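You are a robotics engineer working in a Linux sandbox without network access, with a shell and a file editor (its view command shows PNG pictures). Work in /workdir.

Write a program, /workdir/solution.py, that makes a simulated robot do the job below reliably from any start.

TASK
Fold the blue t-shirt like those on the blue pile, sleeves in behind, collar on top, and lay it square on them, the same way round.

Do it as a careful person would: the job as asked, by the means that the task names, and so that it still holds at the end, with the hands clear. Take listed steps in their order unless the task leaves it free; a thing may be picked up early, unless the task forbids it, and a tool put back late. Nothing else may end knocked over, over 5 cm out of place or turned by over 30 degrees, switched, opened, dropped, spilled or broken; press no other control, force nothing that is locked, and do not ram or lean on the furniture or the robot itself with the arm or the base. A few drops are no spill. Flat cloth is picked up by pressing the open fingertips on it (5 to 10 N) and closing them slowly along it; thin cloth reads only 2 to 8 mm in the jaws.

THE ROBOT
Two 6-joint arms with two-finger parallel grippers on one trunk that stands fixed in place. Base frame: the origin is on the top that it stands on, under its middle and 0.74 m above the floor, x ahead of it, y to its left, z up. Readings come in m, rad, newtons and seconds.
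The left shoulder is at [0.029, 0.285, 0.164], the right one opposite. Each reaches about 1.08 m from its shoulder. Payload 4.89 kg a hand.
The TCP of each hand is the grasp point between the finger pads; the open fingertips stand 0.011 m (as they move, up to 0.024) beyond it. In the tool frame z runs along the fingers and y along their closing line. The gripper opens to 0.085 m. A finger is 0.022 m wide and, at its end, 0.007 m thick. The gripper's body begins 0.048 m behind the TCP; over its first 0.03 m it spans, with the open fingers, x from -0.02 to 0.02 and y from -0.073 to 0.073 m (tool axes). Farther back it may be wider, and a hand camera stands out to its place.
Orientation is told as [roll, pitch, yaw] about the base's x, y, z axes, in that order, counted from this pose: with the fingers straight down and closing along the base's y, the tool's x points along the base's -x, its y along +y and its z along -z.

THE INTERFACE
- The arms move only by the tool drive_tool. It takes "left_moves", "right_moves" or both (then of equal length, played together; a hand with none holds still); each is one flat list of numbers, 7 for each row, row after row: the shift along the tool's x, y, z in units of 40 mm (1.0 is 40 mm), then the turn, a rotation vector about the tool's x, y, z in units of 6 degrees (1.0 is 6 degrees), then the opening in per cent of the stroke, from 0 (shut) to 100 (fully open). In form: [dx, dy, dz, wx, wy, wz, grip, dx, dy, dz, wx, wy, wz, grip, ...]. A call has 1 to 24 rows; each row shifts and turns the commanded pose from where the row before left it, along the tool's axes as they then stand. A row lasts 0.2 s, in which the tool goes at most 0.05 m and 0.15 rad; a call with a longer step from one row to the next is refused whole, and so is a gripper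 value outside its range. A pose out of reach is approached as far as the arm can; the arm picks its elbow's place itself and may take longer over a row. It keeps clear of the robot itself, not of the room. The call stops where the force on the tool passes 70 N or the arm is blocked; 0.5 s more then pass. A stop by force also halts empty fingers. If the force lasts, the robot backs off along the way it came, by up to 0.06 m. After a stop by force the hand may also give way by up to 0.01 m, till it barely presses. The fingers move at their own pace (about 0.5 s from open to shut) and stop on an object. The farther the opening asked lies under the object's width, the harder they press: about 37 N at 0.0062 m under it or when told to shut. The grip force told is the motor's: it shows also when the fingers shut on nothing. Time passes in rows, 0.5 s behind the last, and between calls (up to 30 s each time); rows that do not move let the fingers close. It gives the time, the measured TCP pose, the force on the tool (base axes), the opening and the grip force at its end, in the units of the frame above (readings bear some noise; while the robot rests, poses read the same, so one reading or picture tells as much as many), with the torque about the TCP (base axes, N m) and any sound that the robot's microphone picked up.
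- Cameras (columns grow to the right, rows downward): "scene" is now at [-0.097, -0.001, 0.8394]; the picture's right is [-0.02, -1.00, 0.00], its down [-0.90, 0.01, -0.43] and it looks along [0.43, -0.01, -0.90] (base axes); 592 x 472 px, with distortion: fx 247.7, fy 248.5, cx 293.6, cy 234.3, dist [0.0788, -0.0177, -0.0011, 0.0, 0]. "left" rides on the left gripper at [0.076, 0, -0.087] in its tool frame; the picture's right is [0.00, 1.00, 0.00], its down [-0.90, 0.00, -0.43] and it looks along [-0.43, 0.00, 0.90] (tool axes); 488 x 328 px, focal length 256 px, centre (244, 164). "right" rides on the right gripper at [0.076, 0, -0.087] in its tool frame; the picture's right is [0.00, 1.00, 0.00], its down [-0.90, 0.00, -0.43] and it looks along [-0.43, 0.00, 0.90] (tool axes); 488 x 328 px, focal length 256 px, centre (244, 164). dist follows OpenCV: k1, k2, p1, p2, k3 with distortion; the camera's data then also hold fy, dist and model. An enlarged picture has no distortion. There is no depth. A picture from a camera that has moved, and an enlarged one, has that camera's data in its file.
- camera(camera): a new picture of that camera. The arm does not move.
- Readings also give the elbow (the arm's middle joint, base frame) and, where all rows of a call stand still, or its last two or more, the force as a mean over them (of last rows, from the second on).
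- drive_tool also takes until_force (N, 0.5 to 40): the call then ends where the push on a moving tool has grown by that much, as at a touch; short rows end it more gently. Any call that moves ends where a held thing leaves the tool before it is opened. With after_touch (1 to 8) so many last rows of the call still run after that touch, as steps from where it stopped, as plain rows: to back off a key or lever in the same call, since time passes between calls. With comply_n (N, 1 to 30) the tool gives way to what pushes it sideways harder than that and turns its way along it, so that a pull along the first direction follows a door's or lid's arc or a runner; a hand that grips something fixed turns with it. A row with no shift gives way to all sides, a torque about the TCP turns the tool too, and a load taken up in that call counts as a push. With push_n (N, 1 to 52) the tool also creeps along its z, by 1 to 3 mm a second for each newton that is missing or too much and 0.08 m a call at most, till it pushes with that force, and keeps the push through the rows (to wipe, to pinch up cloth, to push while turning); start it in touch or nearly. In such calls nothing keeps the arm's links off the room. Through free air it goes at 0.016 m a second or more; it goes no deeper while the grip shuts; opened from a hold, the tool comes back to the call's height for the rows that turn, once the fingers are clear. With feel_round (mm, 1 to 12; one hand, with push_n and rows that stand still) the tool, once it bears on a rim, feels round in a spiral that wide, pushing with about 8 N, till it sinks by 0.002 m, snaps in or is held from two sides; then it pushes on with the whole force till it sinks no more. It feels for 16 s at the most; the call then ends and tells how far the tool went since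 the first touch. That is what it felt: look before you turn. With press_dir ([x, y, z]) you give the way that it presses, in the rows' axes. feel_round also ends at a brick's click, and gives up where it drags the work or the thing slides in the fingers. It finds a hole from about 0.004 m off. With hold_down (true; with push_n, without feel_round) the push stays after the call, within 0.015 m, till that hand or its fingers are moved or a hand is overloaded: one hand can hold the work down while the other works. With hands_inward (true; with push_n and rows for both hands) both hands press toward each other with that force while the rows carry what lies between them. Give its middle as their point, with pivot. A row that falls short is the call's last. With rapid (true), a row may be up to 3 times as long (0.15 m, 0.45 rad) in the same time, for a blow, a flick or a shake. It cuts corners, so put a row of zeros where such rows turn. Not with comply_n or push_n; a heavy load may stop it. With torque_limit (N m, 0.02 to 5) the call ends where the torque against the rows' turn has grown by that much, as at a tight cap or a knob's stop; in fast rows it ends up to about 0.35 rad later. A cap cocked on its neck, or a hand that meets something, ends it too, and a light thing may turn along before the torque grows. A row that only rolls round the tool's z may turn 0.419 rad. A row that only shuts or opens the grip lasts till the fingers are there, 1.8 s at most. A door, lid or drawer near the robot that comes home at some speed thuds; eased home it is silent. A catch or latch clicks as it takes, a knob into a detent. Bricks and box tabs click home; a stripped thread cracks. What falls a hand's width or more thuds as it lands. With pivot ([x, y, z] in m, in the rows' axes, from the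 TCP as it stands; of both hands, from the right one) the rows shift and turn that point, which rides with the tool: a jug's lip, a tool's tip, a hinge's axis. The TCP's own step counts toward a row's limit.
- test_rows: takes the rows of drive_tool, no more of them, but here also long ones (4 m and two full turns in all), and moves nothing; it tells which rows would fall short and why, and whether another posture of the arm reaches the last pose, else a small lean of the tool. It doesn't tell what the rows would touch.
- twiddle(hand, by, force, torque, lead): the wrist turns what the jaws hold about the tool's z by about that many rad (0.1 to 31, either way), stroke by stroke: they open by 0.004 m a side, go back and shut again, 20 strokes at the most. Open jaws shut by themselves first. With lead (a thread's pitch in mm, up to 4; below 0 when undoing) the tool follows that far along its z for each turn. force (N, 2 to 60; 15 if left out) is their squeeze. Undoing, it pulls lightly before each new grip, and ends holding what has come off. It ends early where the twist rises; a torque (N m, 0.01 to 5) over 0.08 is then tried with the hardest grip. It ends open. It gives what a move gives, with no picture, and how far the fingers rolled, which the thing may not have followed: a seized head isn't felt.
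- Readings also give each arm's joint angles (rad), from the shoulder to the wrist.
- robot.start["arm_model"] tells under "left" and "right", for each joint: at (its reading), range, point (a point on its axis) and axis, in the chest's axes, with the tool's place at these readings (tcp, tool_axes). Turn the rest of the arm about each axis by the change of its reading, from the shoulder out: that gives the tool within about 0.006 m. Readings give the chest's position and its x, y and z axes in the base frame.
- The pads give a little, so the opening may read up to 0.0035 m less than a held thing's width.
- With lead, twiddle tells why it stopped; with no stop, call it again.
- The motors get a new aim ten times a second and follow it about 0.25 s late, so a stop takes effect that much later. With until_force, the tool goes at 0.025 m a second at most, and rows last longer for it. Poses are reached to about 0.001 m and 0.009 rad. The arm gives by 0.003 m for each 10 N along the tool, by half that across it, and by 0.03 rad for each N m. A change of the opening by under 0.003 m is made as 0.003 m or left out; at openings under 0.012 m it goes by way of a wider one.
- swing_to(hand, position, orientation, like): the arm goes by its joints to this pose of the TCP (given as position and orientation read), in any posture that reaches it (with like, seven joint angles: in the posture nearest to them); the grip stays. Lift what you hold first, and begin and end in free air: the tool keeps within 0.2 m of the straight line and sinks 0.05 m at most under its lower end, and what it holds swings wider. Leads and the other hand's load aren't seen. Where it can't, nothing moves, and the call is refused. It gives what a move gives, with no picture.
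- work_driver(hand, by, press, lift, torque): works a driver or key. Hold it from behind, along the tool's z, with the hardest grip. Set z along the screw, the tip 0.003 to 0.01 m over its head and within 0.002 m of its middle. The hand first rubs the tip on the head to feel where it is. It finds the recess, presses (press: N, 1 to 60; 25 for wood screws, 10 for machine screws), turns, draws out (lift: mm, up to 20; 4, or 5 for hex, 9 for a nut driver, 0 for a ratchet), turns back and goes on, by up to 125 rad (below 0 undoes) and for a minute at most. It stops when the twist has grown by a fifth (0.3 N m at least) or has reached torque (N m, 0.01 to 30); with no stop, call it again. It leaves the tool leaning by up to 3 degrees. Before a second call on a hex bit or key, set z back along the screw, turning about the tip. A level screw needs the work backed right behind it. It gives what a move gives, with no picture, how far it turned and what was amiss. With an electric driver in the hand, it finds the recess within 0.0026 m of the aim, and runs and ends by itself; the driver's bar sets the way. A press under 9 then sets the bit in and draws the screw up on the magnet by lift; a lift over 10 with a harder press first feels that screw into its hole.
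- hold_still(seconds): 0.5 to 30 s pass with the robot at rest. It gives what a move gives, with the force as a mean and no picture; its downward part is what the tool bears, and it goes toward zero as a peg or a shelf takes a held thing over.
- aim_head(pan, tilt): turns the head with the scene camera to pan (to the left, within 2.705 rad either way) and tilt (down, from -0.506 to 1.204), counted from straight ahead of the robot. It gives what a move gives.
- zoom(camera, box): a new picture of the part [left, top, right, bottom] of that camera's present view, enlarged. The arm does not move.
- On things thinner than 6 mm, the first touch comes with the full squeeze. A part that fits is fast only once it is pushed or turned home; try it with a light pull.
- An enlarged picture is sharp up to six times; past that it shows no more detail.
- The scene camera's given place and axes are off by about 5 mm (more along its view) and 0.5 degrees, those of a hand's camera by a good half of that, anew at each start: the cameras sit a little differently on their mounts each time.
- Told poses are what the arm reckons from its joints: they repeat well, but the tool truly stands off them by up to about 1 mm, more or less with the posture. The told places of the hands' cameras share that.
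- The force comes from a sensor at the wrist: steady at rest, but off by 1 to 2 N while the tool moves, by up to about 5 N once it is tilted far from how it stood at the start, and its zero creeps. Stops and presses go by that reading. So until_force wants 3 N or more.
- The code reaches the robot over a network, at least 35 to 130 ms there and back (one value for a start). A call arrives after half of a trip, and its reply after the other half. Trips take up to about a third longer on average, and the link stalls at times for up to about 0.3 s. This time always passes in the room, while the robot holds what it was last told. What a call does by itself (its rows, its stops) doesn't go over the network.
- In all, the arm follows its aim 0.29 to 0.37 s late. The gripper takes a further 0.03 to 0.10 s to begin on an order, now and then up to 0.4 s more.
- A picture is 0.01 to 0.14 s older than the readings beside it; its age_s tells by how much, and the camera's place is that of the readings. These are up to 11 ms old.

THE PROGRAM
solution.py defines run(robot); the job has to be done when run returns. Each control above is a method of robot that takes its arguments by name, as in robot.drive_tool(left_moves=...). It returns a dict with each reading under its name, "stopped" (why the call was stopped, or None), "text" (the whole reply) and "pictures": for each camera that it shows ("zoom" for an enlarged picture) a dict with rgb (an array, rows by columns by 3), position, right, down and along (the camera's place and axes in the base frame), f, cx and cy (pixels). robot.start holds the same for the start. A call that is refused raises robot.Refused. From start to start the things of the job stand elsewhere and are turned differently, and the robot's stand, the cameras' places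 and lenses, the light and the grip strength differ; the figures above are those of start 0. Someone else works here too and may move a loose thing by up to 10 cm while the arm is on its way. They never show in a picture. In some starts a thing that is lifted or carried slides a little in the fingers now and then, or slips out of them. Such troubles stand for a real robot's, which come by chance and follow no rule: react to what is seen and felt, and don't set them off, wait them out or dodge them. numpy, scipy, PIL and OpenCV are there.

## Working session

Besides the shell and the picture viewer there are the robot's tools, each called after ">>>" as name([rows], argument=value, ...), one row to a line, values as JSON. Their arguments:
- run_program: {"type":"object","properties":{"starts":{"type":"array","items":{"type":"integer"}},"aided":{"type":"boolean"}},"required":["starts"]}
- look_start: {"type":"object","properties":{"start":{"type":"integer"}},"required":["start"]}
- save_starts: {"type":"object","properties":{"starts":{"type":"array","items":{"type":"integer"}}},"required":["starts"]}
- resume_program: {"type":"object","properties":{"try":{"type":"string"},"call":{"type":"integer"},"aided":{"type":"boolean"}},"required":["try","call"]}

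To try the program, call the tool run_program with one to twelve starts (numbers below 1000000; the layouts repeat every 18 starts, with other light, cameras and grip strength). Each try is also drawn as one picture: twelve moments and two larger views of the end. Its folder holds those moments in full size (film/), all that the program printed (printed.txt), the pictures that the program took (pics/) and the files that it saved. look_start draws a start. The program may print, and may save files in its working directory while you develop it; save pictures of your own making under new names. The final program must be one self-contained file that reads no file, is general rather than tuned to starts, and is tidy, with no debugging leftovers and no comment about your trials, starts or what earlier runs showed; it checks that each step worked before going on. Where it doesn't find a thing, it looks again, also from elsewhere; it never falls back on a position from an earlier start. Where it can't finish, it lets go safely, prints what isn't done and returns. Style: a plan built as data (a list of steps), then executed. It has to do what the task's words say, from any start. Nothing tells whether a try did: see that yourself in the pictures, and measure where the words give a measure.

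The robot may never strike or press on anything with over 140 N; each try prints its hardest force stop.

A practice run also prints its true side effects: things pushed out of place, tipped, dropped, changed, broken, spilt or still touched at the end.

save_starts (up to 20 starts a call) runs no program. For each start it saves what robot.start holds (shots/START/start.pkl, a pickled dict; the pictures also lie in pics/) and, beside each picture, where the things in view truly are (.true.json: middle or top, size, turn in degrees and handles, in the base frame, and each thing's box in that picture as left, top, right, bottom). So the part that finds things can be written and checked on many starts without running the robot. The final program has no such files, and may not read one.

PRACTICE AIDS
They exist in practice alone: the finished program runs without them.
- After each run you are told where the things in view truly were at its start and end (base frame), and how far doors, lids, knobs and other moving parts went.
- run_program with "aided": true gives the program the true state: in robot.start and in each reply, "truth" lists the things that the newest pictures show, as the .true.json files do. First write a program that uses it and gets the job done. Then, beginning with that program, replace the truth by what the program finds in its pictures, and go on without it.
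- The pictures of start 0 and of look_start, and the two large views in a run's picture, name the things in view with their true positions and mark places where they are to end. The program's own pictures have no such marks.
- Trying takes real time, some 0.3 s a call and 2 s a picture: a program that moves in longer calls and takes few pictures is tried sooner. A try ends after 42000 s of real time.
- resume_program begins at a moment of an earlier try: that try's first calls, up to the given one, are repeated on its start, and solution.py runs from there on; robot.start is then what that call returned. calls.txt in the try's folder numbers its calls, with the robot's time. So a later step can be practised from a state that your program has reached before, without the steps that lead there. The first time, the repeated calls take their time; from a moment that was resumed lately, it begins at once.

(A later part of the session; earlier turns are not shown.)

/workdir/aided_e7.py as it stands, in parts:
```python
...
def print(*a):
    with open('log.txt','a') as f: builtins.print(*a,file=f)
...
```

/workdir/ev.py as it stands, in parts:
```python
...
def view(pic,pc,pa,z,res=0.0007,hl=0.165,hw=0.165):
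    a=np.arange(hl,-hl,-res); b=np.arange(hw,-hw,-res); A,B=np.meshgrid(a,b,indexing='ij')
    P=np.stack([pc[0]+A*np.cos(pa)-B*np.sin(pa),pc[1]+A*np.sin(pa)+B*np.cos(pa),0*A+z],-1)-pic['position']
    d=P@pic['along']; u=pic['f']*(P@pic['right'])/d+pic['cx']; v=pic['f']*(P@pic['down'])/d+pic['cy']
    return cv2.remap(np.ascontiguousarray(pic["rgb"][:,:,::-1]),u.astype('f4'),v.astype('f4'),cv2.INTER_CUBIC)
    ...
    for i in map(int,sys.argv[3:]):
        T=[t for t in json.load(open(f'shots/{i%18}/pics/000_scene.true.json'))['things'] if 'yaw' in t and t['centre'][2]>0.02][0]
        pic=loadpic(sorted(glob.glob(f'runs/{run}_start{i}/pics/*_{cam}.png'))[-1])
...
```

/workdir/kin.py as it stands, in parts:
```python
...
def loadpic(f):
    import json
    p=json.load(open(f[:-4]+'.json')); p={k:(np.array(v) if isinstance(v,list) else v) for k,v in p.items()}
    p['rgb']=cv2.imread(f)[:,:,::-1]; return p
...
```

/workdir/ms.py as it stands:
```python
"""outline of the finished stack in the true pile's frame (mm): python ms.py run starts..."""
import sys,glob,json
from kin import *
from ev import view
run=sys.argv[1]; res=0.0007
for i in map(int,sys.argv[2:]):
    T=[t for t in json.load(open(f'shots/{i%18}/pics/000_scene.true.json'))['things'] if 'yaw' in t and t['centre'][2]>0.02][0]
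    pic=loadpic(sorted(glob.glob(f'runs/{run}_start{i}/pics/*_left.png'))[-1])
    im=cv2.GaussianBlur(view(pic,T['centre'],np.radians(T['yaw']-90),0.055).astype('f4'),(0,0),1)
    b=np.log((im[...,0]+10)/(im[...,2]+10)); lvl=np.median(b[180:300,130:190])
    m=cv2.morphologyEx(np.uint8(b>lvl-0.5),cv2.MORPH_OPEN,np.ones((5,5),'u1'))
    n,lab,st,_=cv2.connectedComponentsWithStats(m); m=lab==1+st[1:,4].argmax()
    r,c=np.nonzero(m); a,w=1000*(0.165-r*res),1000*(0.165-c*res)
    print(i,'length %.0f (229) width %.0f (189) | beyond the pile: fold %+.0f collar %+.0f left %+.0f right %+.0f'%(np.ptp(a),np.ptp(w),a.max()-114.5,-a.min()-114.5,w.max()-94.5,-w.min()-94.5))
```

View /workdir/my/m.png

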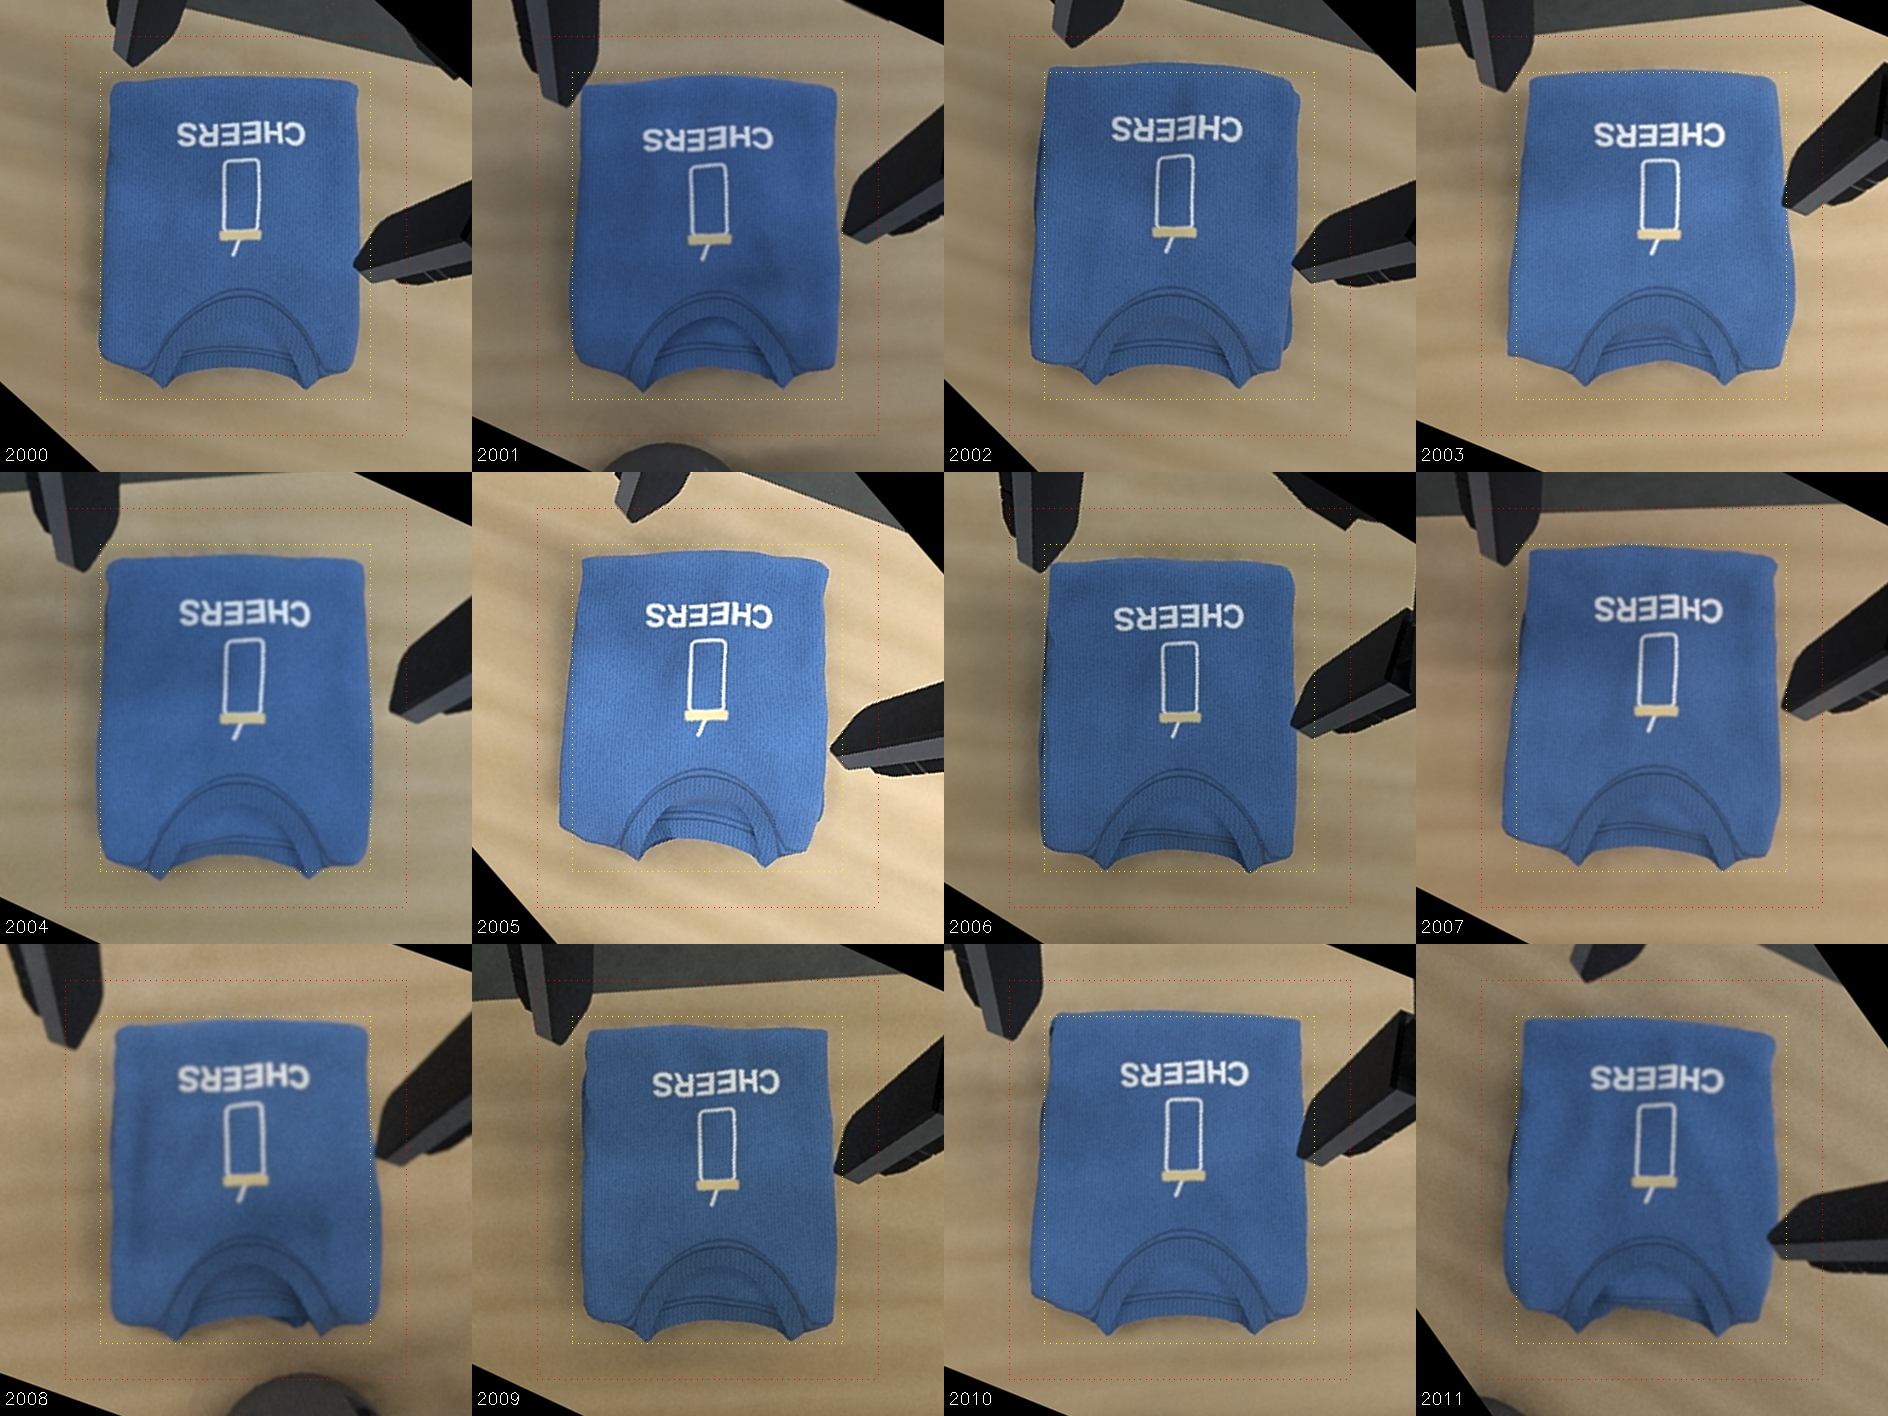

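View /workdir/runs/016_start2002/film.png

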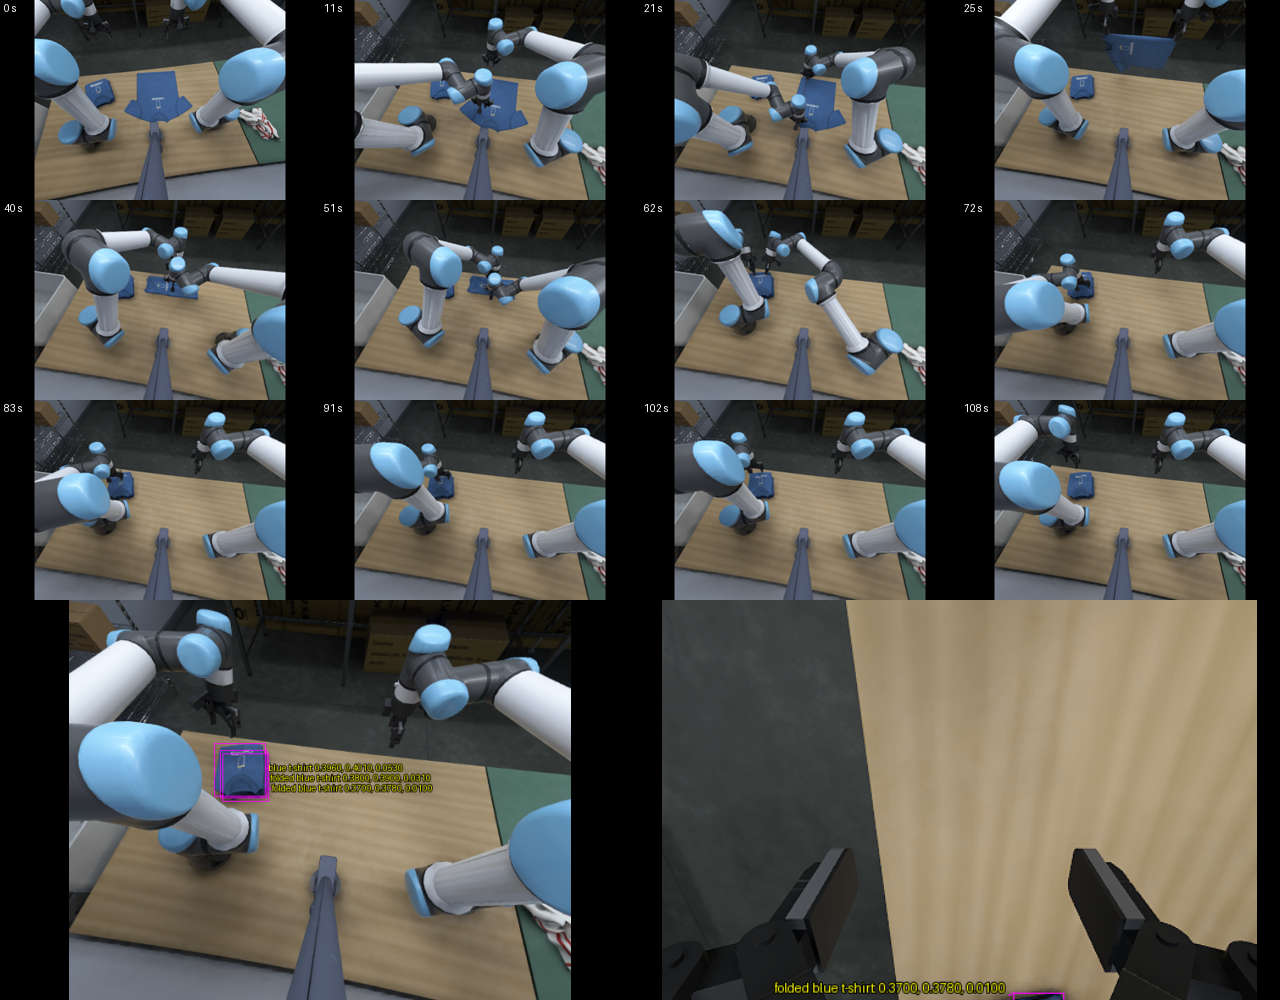

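>>> run_program(starts=[2012,2013,2014,2015,2016,2017,35711,482913,77140,650021,123458,908877])

```text
start 2012: the program ran to its end; ended at 106 s after 60 calls; force stops 0; side effects: none; picture: runs/017_start2012/film.png
truly, at the start (base frame, m): blue t-shirt middle [0.304, -0.078, 0.002], its own corners (two of the hem, then the upper outer ends) [[0.552, -0.218, 0.002], [0.516, 0.113, 0.002], [0.162, 0.16, 0.003], [0.218, -0.341, 0.003]], the middle of its top edge [0.102, -0.1, 0.002], 100% lying open; folded blue t-shirt middle [0.411, 0.4, 0.031], turned 77.0 degrees; folded blue t-shirt middle [0.401, 0.401, 0.01], turned 74.0 degrees
truly, at the end (base frame, m): blue t-shirt middle [0.423, 0.399, 0.054], its own corners (two of the hem, then the upper outer ends) [[0.322, 0.397, 0.048], [0.345, 0.454, 0.048], [0.375, 0.354, 0.06], [0.39, 0.417, 0.051]], the middle of its top edge [0.314, 0.42, 0.043], 27% lying open; folded blue t-shirt middle [0.411, 0.4, 0.031], turned 77.0 degrees; folded blue t-shirt middle [0.401, 0.401, 0.01], turned 74.0 degrees
The shirt lies folded on the pile.

start 2013: the program ran to its end; ended at 107 s after 60 calls; force stops 0; side effects: none; picture: runs/017_start2013/film.png
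truly, at the start (base frame, m): blue t-shirt middle [0.274, -0.036, 0.002], its own corners (two of the hem, then the upper outer ends) [[0.507, -0.2, 0.002], [0.504, 0.133, 0.002], [0.157, 0.215, 0.003], [0.162, -0.29, 0.003]], the middle of its top edge [0.071, -0.038, 0.002], 100% lying open; folded blue t-shirt middle [0.35, 0.389, 0.031], turned 113.0 degrees; folded blue t-shirt middle [0.342, 0.382, 0.01], turned 110.0 degrees
truly, at the end (base frame, m): blue t-shirt middle [0.357, 0.393, 0.055], its own corners (two of the hem, then the upper outer ends) [[0.304, 0.337, 0.051], [0.274, 0.379, 0.047], [0.344, 0.331, 0.067], [0.325, 0.381, 0.046]], the middle of its top edge [0.257, 0.343, 0.043], 27% lying open; folded blue t-shirt middle [0.35, 0.389, 0.031], turned 113.0 degrees; folded blue t-shirt middle [0.342, 0.382, 0.01], turned 110.0 degrees
The shirt lies folded on the pile.

start 2014: the program ran to its end; ended at 105 s after 60 calls; force stops 0; side effects: none; picture: runs/017_start2014/film.png
truly, at the start (base frame, m): blue t-shirt middle [0.306, -0.027, 0.002], its own corners (two of the hem, then the upper outer ends) [[0.538, -0.192, 0.002], [0.536, 0.141, 0.002], [0.19, 0.224, 0.003], [0.193, -0.28, 0.003]], the middle of its top edge [0.103, -0.028, 0.002], 100% lying open; folded blue t-shirt middle [0.324, 0.398, 0.031], turned 77.0 degrees; folded blue t-shirt middle [0.315, 0.399, 0.01], turned 74.0 degrees
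truly, at the end (base frame, m): blue t-shirt middle [0.33, 0.394, 0.054], its own corners (two of the hem, then the upper outer ends) [[0.246, 0.377, 0.052], [0.255, 0.445, 0.046], [0.273, 0.375, 0.064], [0.274, 0.398, 0.048]], the middle of its top edge [0.223, 0.425, 0.043], 29% lying open; folded blue t-shirt middle [0.324, 0.398, 0.031], turned 77.0 degrees; folded blue t-shirt middle [0.315, 0.399, 0.01], turned 74.0 degrees
The shirt lies folded on the pile.

start 2015: the program ran to its end; ended at 113 s after 60 calls; force stops 0; side effects: none; picture: runs/017_start2015/film.png
truly, at the start (base frame, m): blue t-shirt middle [0.298, -0.066, 0.002], its own corners (two of the hem, then the upper outer ends) [[0.529, -0.233, 0.002], [0.53, 0.1, 0.002], [0.184, 0.186, 0.003], [0.183, -0.318, 0.003]], the middle of its top edge [0.095, -0.066, 0.002], 100% lying open; folded blue t-shirt middle [0.349, 0.389, 0.031], turned 105.0 degrees; folded blue t-shirt middle [0.339, 0.377, 0.01], turned 103.0 degrees
truly, at the end (base frame, m): blue t-shirt middle [0.36, 0.395, 0.054], its own corners (two of the hem, then the upper outer ends) [[0.296, 0.328, 0.046], [0.271, 0.393, 0.047], [0.336, 0.348, 0.064], [0.327, 0.378, 0.047]], the middle of its top edge [0.248, 0.373, 0.043], 28% lying open; folded blue t-shirt middle [0.349, 0.389, 0.031], turned 105.0 degrees; folded blue t-shirt middle [0.339, 0.377, 0.01], turned 103.0 degrees
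The shirt lies folded on the pile.

start 2016: the program ran to its end; ended at 105 s after 60 calls; force stops 0; side effects: none; picture: runs/017_start2016/film.png
truly, at the start (base frame, m): blue t-shirt middle [0.303, -0.078, 0.002], its own corners (two of the hem, then the upper outer ends) [[0.505, -0.279, 0.002], [0.558, 0.049, 0.002], [0.23, 0.189, 0.003], [0.149, -0.309, 0.003]], the middle of its top edge [0.103, -0.046, 0.002], 100% lying open; folded blue t-shirt middle [0.402, 0.343, 0.031], turned 85.0 degrees; folded blue t-shirt middle [0.392, 0.345, 0.01], turned 82.0 degrees
truly, at the end (base frame, m): blue t-shirt middle [0.415, 0.349, 0.053], its own corners (two of the hem, then the upper outer ends) [[0.315, 0.342, 0.048], [0.343, 0.4, 0.052], [0.371, 0.303, 0.058], [0.38, 0.352, 0.047]], the middle of its top edge [0.302, 0.353, 0.044], 28% lying open; folded blue t-shirt middle [0.402, 0.343, 0.031], turned 85.0 degrees; folded blue t-shirt middle [0.392, 0.345, 0.01], turned 82.0 degrees
The shirt lies folded on the pile.

start 2017: the program ran to its end; ended at 105 s after 60 calls; force stops 0; side effects: none; picture: runs/017_start2017/film.png
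truly, at the start (base frame, m): blue t-shirt middle [0.309, 0.045, 0.002], its own corners (two of the hem, then the upper outer ends) [[0.54, -0.122, 0.002], [0.54, 0.211, 0.002], [0.194, 0.297, 0.003], [0.194, -0.207, 0.003]], the middle of its top edge [0.106, 0.045, 0.002], 100% lying open; folded blue t-shirt middle [0.316, 0.467, 0.031], turned 109.0 degrees; folded blue t-shirt middle [0.307, 0.457, 0.01], turned 107.0 degrees
truly, at the end (base frame, m): blue t-shirt middle [0.332, 0.476, 0.054], its own corners (two of the hem, then the upper outer ends) [[0.268, 0.419, 0.047], [0.244, 0.487, 0.047], [0.281, 0.428, 0.058], [0.302, 0.464, 0.047]], the middle of its top edge [0.225, 0.425, 0.043], 29% lying open; folded blue t-shirt middle [0.316, 0.467, 0.031], turned 109.0 degrees; folded blue t-shirt middle [0.307, 0.457, 0.01], turned 107.0 degrees
The shirt lies folded on the pile.

start 35711: the program ran to its end; ended at 107 s after 60 calls; force stops 0; side effects: none; picture: runs/017_start35711/film.png
truly, at the start (base frame, m): blue t-shirt middle [0.298, -0.066, 0.002], its own corners (two of the hem, then the upper outer ends) [[0.529, -0.233, 0.002], [0.53, 0.1, 0.002], [0.184, 0.186, 0.003], [0.183, -0.318, 0.003]], the middle of its top edge [0.095, -0.066, 0.002], 100% lying open; folded blue t-shirt middle [0.349, 0.389, 0.031], turned 105.0 degrees; folded blue t-shirt middle [0.339, 0.377, 0.01], turned 103.0 degrees
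truly, at the end (base frame, m): blue t-shirt middle [0.36, 0.395, 0.054], its own corners (two of the hem, then the upper outer ends) [[0.285, 0.343, 0.047], [0.27, 0.405, 0.043], [0.338, 0.337, 0.061], [0.316, 0.374, 0.049]], the middle of its top edge [0.256, 0.365, 0.043], 27% lying open; folded blue t-shirt middle [0.349, 0.389, 0.031], turned 105.0 degrees; folded blue t-shirt middle [0.339, 0.377, 0.01], turned 103.0 degrees
The shirt lies folded on the pile.

start 482913: the program ran to its end; ended at 113 s after 60 calls; force stops 0; side effects: none; picture: runs/017_start482913/film.png
truly, at the start (base frame, m): blue t-shirt middle [0.283, -0.041, 0.002], its own corners (two of the hem, then the upper outer ends) [[0.514, -0.208, 0.002], [0.515, 0.125, 0.002], [0.169, 0.211, 0.003], [0.168, -0.293, 0.003]], the middle of its top edge [0.08, -0.041, 0.002], 100% lying open; folded blue t-shirt middle [0.405, 0.357, 0.031], turned 88.0 degrees; folded blue t-shirt middle [0.395, 0.356, 0.01], turned 86.0 degrees
truly, at the end (base frame, m): blue t-shirt middle [0.415, 0.359, 0.053], its own corners (two of the hem, then the upper outer ends) [[0.318, 0.333, 0.046], [0.333, 0.399, 0.047], [0.375, 0.305, 0.057], [0.372, 0.365, 0.048]], the middle of its top edge [0.302, 0.362, 0.043], 27% lying open; folded blue t-shirt middle [0.405, 0.357, 0.031], turned 88.0 degrees; folded blue t-shirt middle [0.395, 0.356, 0.01], turned 86.0 degrees
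The shirt lies folded on the pile.

start 77140: the program ran to its end; ended at 105 s after 60 calls; force stops 0; side effects: none; picture: runs/017_start77140/film.png
truly, at the start (base frame, m): blue t-shirt middle [0.279, -0.022, 0.002], its own corners (two of the hem, then the upper outer ends) [[0.521, -0.174, 0.002], [0.499, 0.159, 0.002], [0.148, 0.222, 0.003], [0.181, -0.282, 0.003]], the middle of its top edge [0.076, -0.035, 0.002], 100% lying open; folded blue t-shirt middle [0.299, 0.445, 0.031], turned 81.0 degrees; folded blue t-shirt middle [0.289, 0.448, 0.01], turned 78.0 degrees
truly, at the end (base frame, m): blue t-shirt middle [0.314, 0.441, 0.053], its own corners (two of the hem, then the upper outer ends) [[0.212, 0.42, 0.046], [0.229, 0.489, 0.049], [0.267, 0.403, 0.055], [0.272, 0.443, 0.046]], the middle of its top edge [0.204, 0.46, 0.043], 28% lying open; folded blue t-shirt middle [0.289, 0.448, 0.01], turned 78.0 degrees
The shirt lies folded on the pile.

start 650021: the program ran to its end; ended at 103 s after 60 calls; force stops 0; side effects: none; picture: runs/017_start650021/film.png
truly, at the start (base frame, m): blue t-shirt middle [0.309, -0.005, 0.002], its own corners (two of the hem, then the upper outer ends) [[0.54, -0.172, 0.002], [0.54, 0.161, 0.002], [0.194, 0.247, 0.003], [0.194, -0.257, 0.003]], the middle of its top edge [0.106, -0.005, 0.002], 100% lying open; folded blue t-shirt middle [0.396, 0.384, 0.031], turned 84.0 degrees; folded blue t-shirt middle [0.386, 0.386, 0.01], turned 81.0 degrees
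truly, at the end (base frame, m): blue t-shirt middle [0.408, 0.385, 0.053], its own corners (two of the hem, then the upper outer ends) [[0.317, 0.37, 0.043], [0.317, 0.422, 0.049], [0.366, 0.341, 0.057], [0.369, 0.392, 0.049]], the middle of its top edge [0.299, 0.389, 0.044], 28% lying open; folded blue t-shirt middle [0.396, 0.384, 0.031], turned 84.0 degrees; folded blue t-shirt middle [0.386, 0.386, 0.01], turned 81.0 degrees
The shirt lies folded on the pile.

start 123458: the program ran to its end; ended at 102 s after 60 calls; force stops 0; side effects: none; picture: runs/017_start123458/film.png
truly, at the start (base frame, m): blue t-shirt middle [0.304, -0.078, 0.002], its own corners (two of the hem, then the upper outer ends) [[0.552, -0.218, 0.002], [0.516, 0.113, 0.002], [0.162, 0.16, 0.003], [0.218, -0.341, 0.003]], the middle of its top edge [0.102, -0.1, 0.002], 100% lying open; folded blue t-shirt middle [0.411, 0.4, 0.031], turned 77.0 degrees; folded blue t-shirt middle [0.401, 0.401, 0.01], turned 74.0 degrees
truly, at the end (base frame, m): blue t-shirt middle [0.424, 0.402, 0.053], its own corners (two of the hem, then the upper outer ends) [[0.333, 0.393, 0.047], [0.358, 0.472, 0.049], [0.366, 0.374, 0.065], [0.37, 0.407, 0.049]], the middle of its top edge [0.315, 0.428, 0.043], 28% lying open; folded blue t-shirt middle [0.411, 0.4, 0.031], turned 77.0 degrees; folded blue t-shirt middle [0.401, 0.401, 0.01], turned 74.0 degrees
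The shirt lies folded on the pile.

start 908877: the program ran to its end; ended at 105 s after 60 calls; force stops 0; side effects: none; picture: runs/017_start908877/film.png
truly, at the start (base frame, m): blue t-shirt middle [0.287, -0.054, 0.002], its own corners (two of the hem, then the upper outer ends) [[0.538, -0.19, 0.002], [0.495, 0.141, 0.002], [0.141, 0.182, 0.003], [0.205, -0.319, 0.003]], the middle of its top edge [0.086, -0.08, 0.002], 100% lying open; folded blue t-shirt middle [0.305, 0.371, 0.031], turned 86.0 degrees
truly, at the end (base frame, m): blue t-shirt middle [0.313, 0.37, 0.053], its own corners (two of the hem, then the upper outer ends) [[0.235, 0.326, 0.047], [0.235, 0.418, 0.047], [0.268, 0.323, 0.066], [0.272, 0.367, 0.047]], the middle of its top edge [0.199, 0.382, 0.043], 29% lying open; folded blue t-shirt middle [0.306, 0.371, 0.031], turned 86.0 degrees; folded blue t-shirt middle [0.296, 0.372, 0.01], turned 83.0 degrees
The shirt lies folded on the pile.
```

```bash
cd /workdir && SS="2012 2013 2014 2015 2016 2017 35711 482913 77140 650021 123458 908877"; python ms.py 017 $SS; python ev.py 017 left $SS; cmp solution.py final_016.py && echo unchanged; cat runs/01[67]_start*/printed.txt | sort | uniq -c
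```

```text
2012 length 220 (229) width 184 (189) | beyond the pile: fold -8 collar -2 left -2 right -3
2013 length 227 (229) width 189 (189) | beyond the pile: fold -10 collar +7 left -2 right +2
2014 length 227 (229) width 200 (189) | beyond the pile: fold -6 collar +4 left +7 right +4
2015 length 226 (229) width 199 (189) | beyond the pile: fold -1 collar -2 left +8 right +2
2016 length 220 (229) width 188 (189) | beyond the pile: fold -3 collar -6 left +7 right -8
2017 length 228 (229) width 195 (189) | beyond the pile: fold +4 collar -5 left +12 right -5
35711 length 223 (229) width 186 (189) | beyond the pile: fold -1 collar -6 left +5 right -8
482913 length 231 (229) width 192 (189) | beyond the pile: fold -3 collar +5 left +2 right +1
77140 length 224 (229) width 191 (189) | beyond the pile: fold +4 collar -9 left +1 right +1
650021 length 226 (229) width 191 (189) | beyond the pile: fold +0 collar -3 left +3 right -0
123458 length 228 (229) width 199 (189) | beyond the pile: fold +3 collar -4 left +15 right -5
908877 length 228 (229) width 197 (189) | beyond the pile: fold -3 collar +3 left -2 right +9
unchanged
     24 The shirt lies folded on the pile.
```

View /workdir/my/m.png

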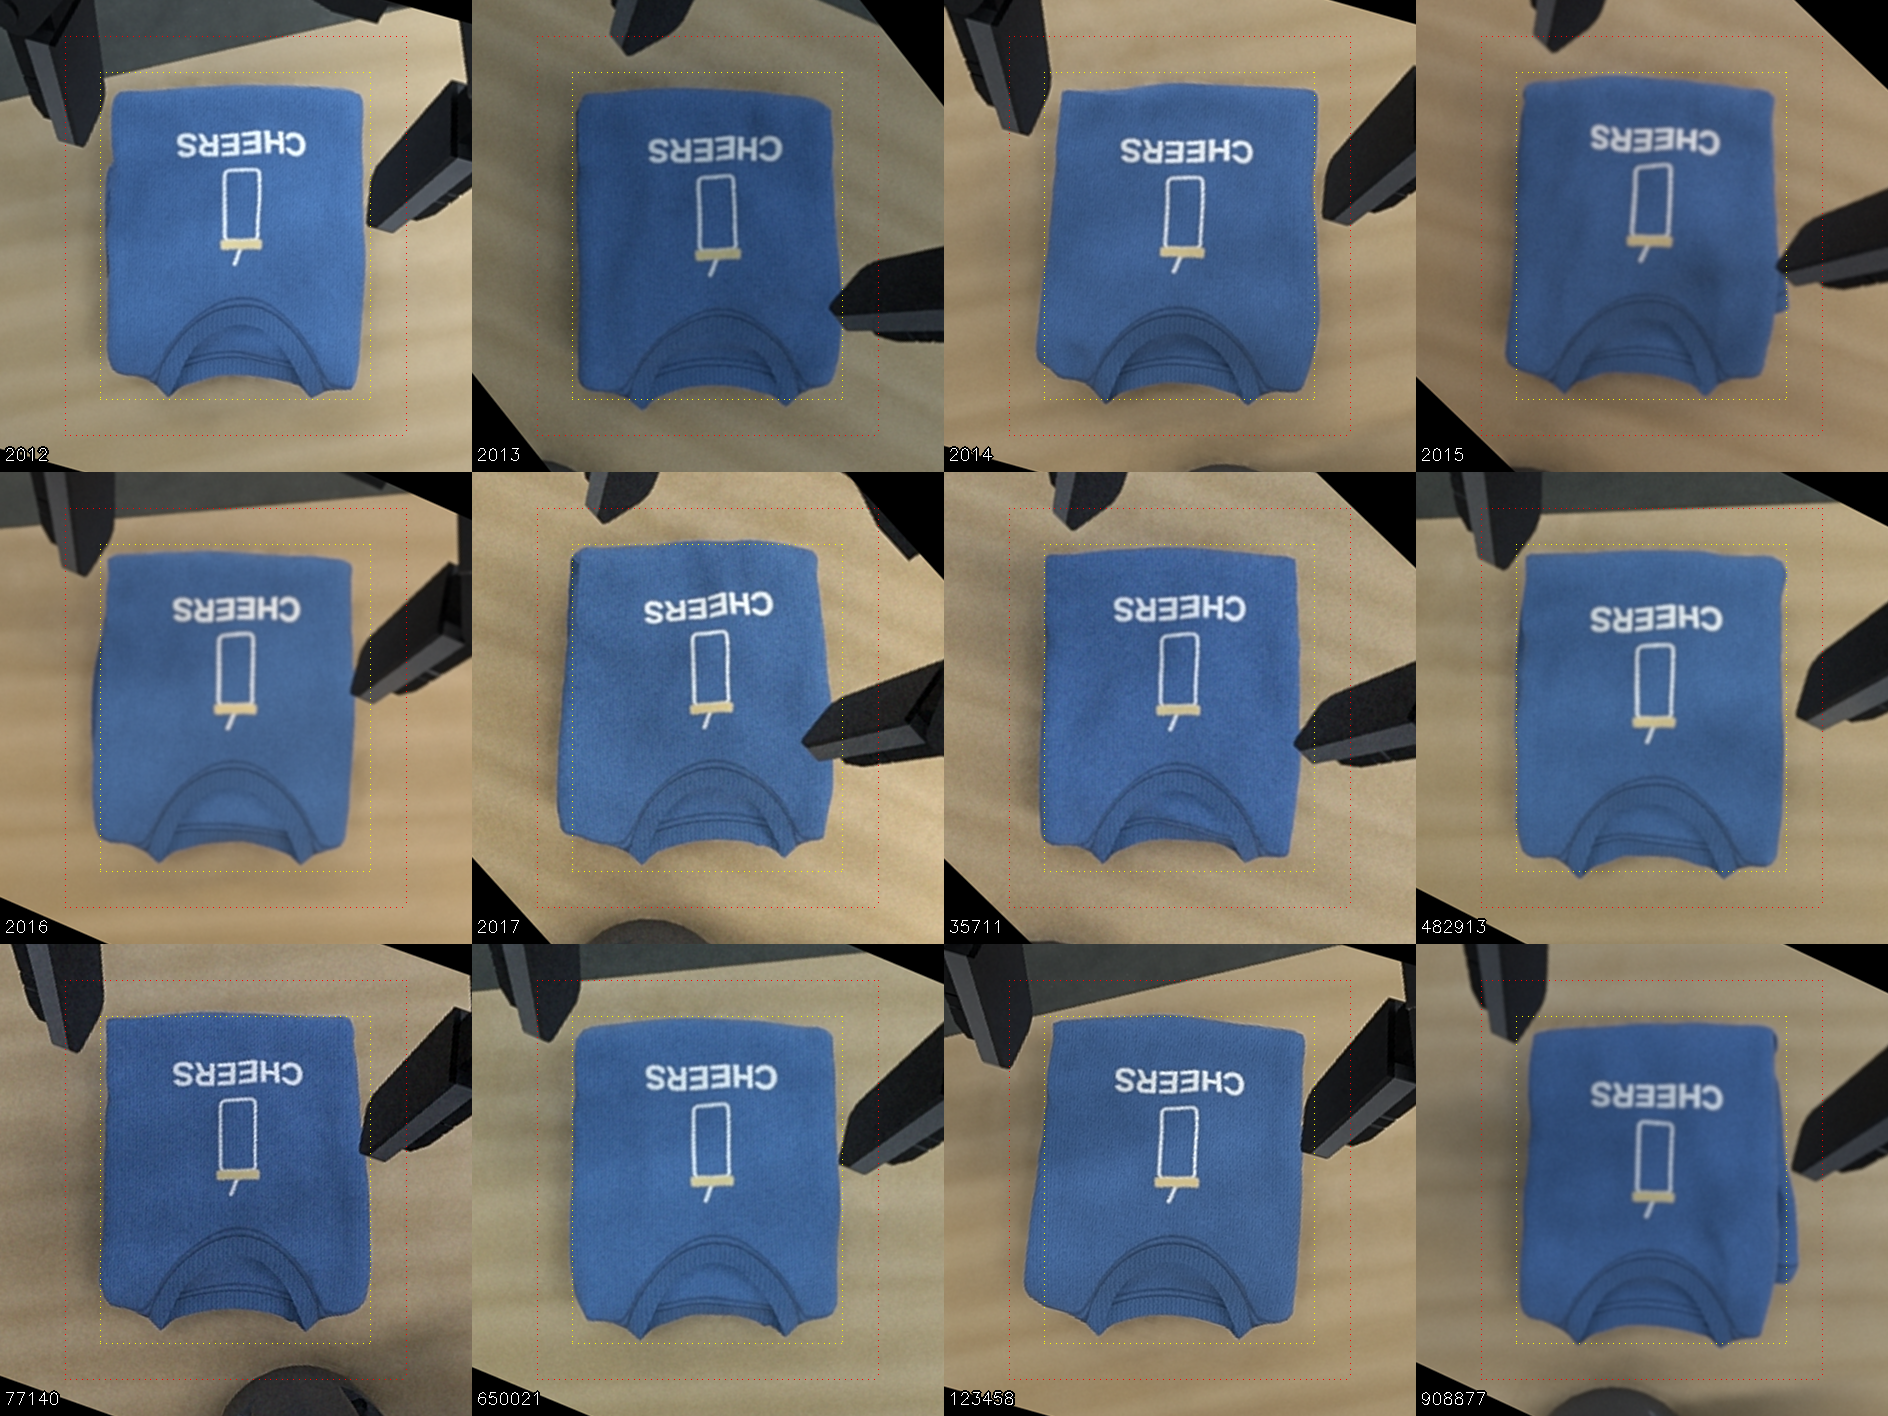

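```bash
cd /workdir && python - <<'E'
import glob,json
from kin import *
from ev import view
ims=[]; res=0.00035
for i in (908877,123458):
    T=[t for t in json.load(open(f'shots/{i%18}/pics/000_scene.true.json'))['things'] if 'yaw' in t and t['centre'][2]>0.02][0]
    pic=loadpic(sorted(glob.glob(f'runs/017_start{i}/pics/*_left.png'))[-1]); print(i,'camera',pic['position'],'pile',T['centre'])
    im=np.ascontiguousarray(view(pic,T['centre'],np.radians(T['yaw']-90),0.05,res,0.14,0.14)); im=np.uint8(255*(im/255.)**0.75); c=0.14/res
    for mm in range(-130,131,10):
        x=int(c+mm/1000/res); cv2.line(im,(x,600),(x,610),(0,255,255)); cv2.putText(im,str(abs(mm)//10),(x-5,625),0,0.35,(0,255,255))
    for s in (-1,1):
        x=int(c+s*0.0945/res); im[70:730:6,x]=(0,255,255)
    ims.append(im)
cv2.imwrite('my/close.png',np.hstack(ims))
E
```

```text
908877 camera [0.3043 0.4007 0.3517] pile [0.305, 0.371, 0.031]
123458 camera [0.4117 0.4323 0.351 ] pile [0.411, 0.4, 0.031]
```

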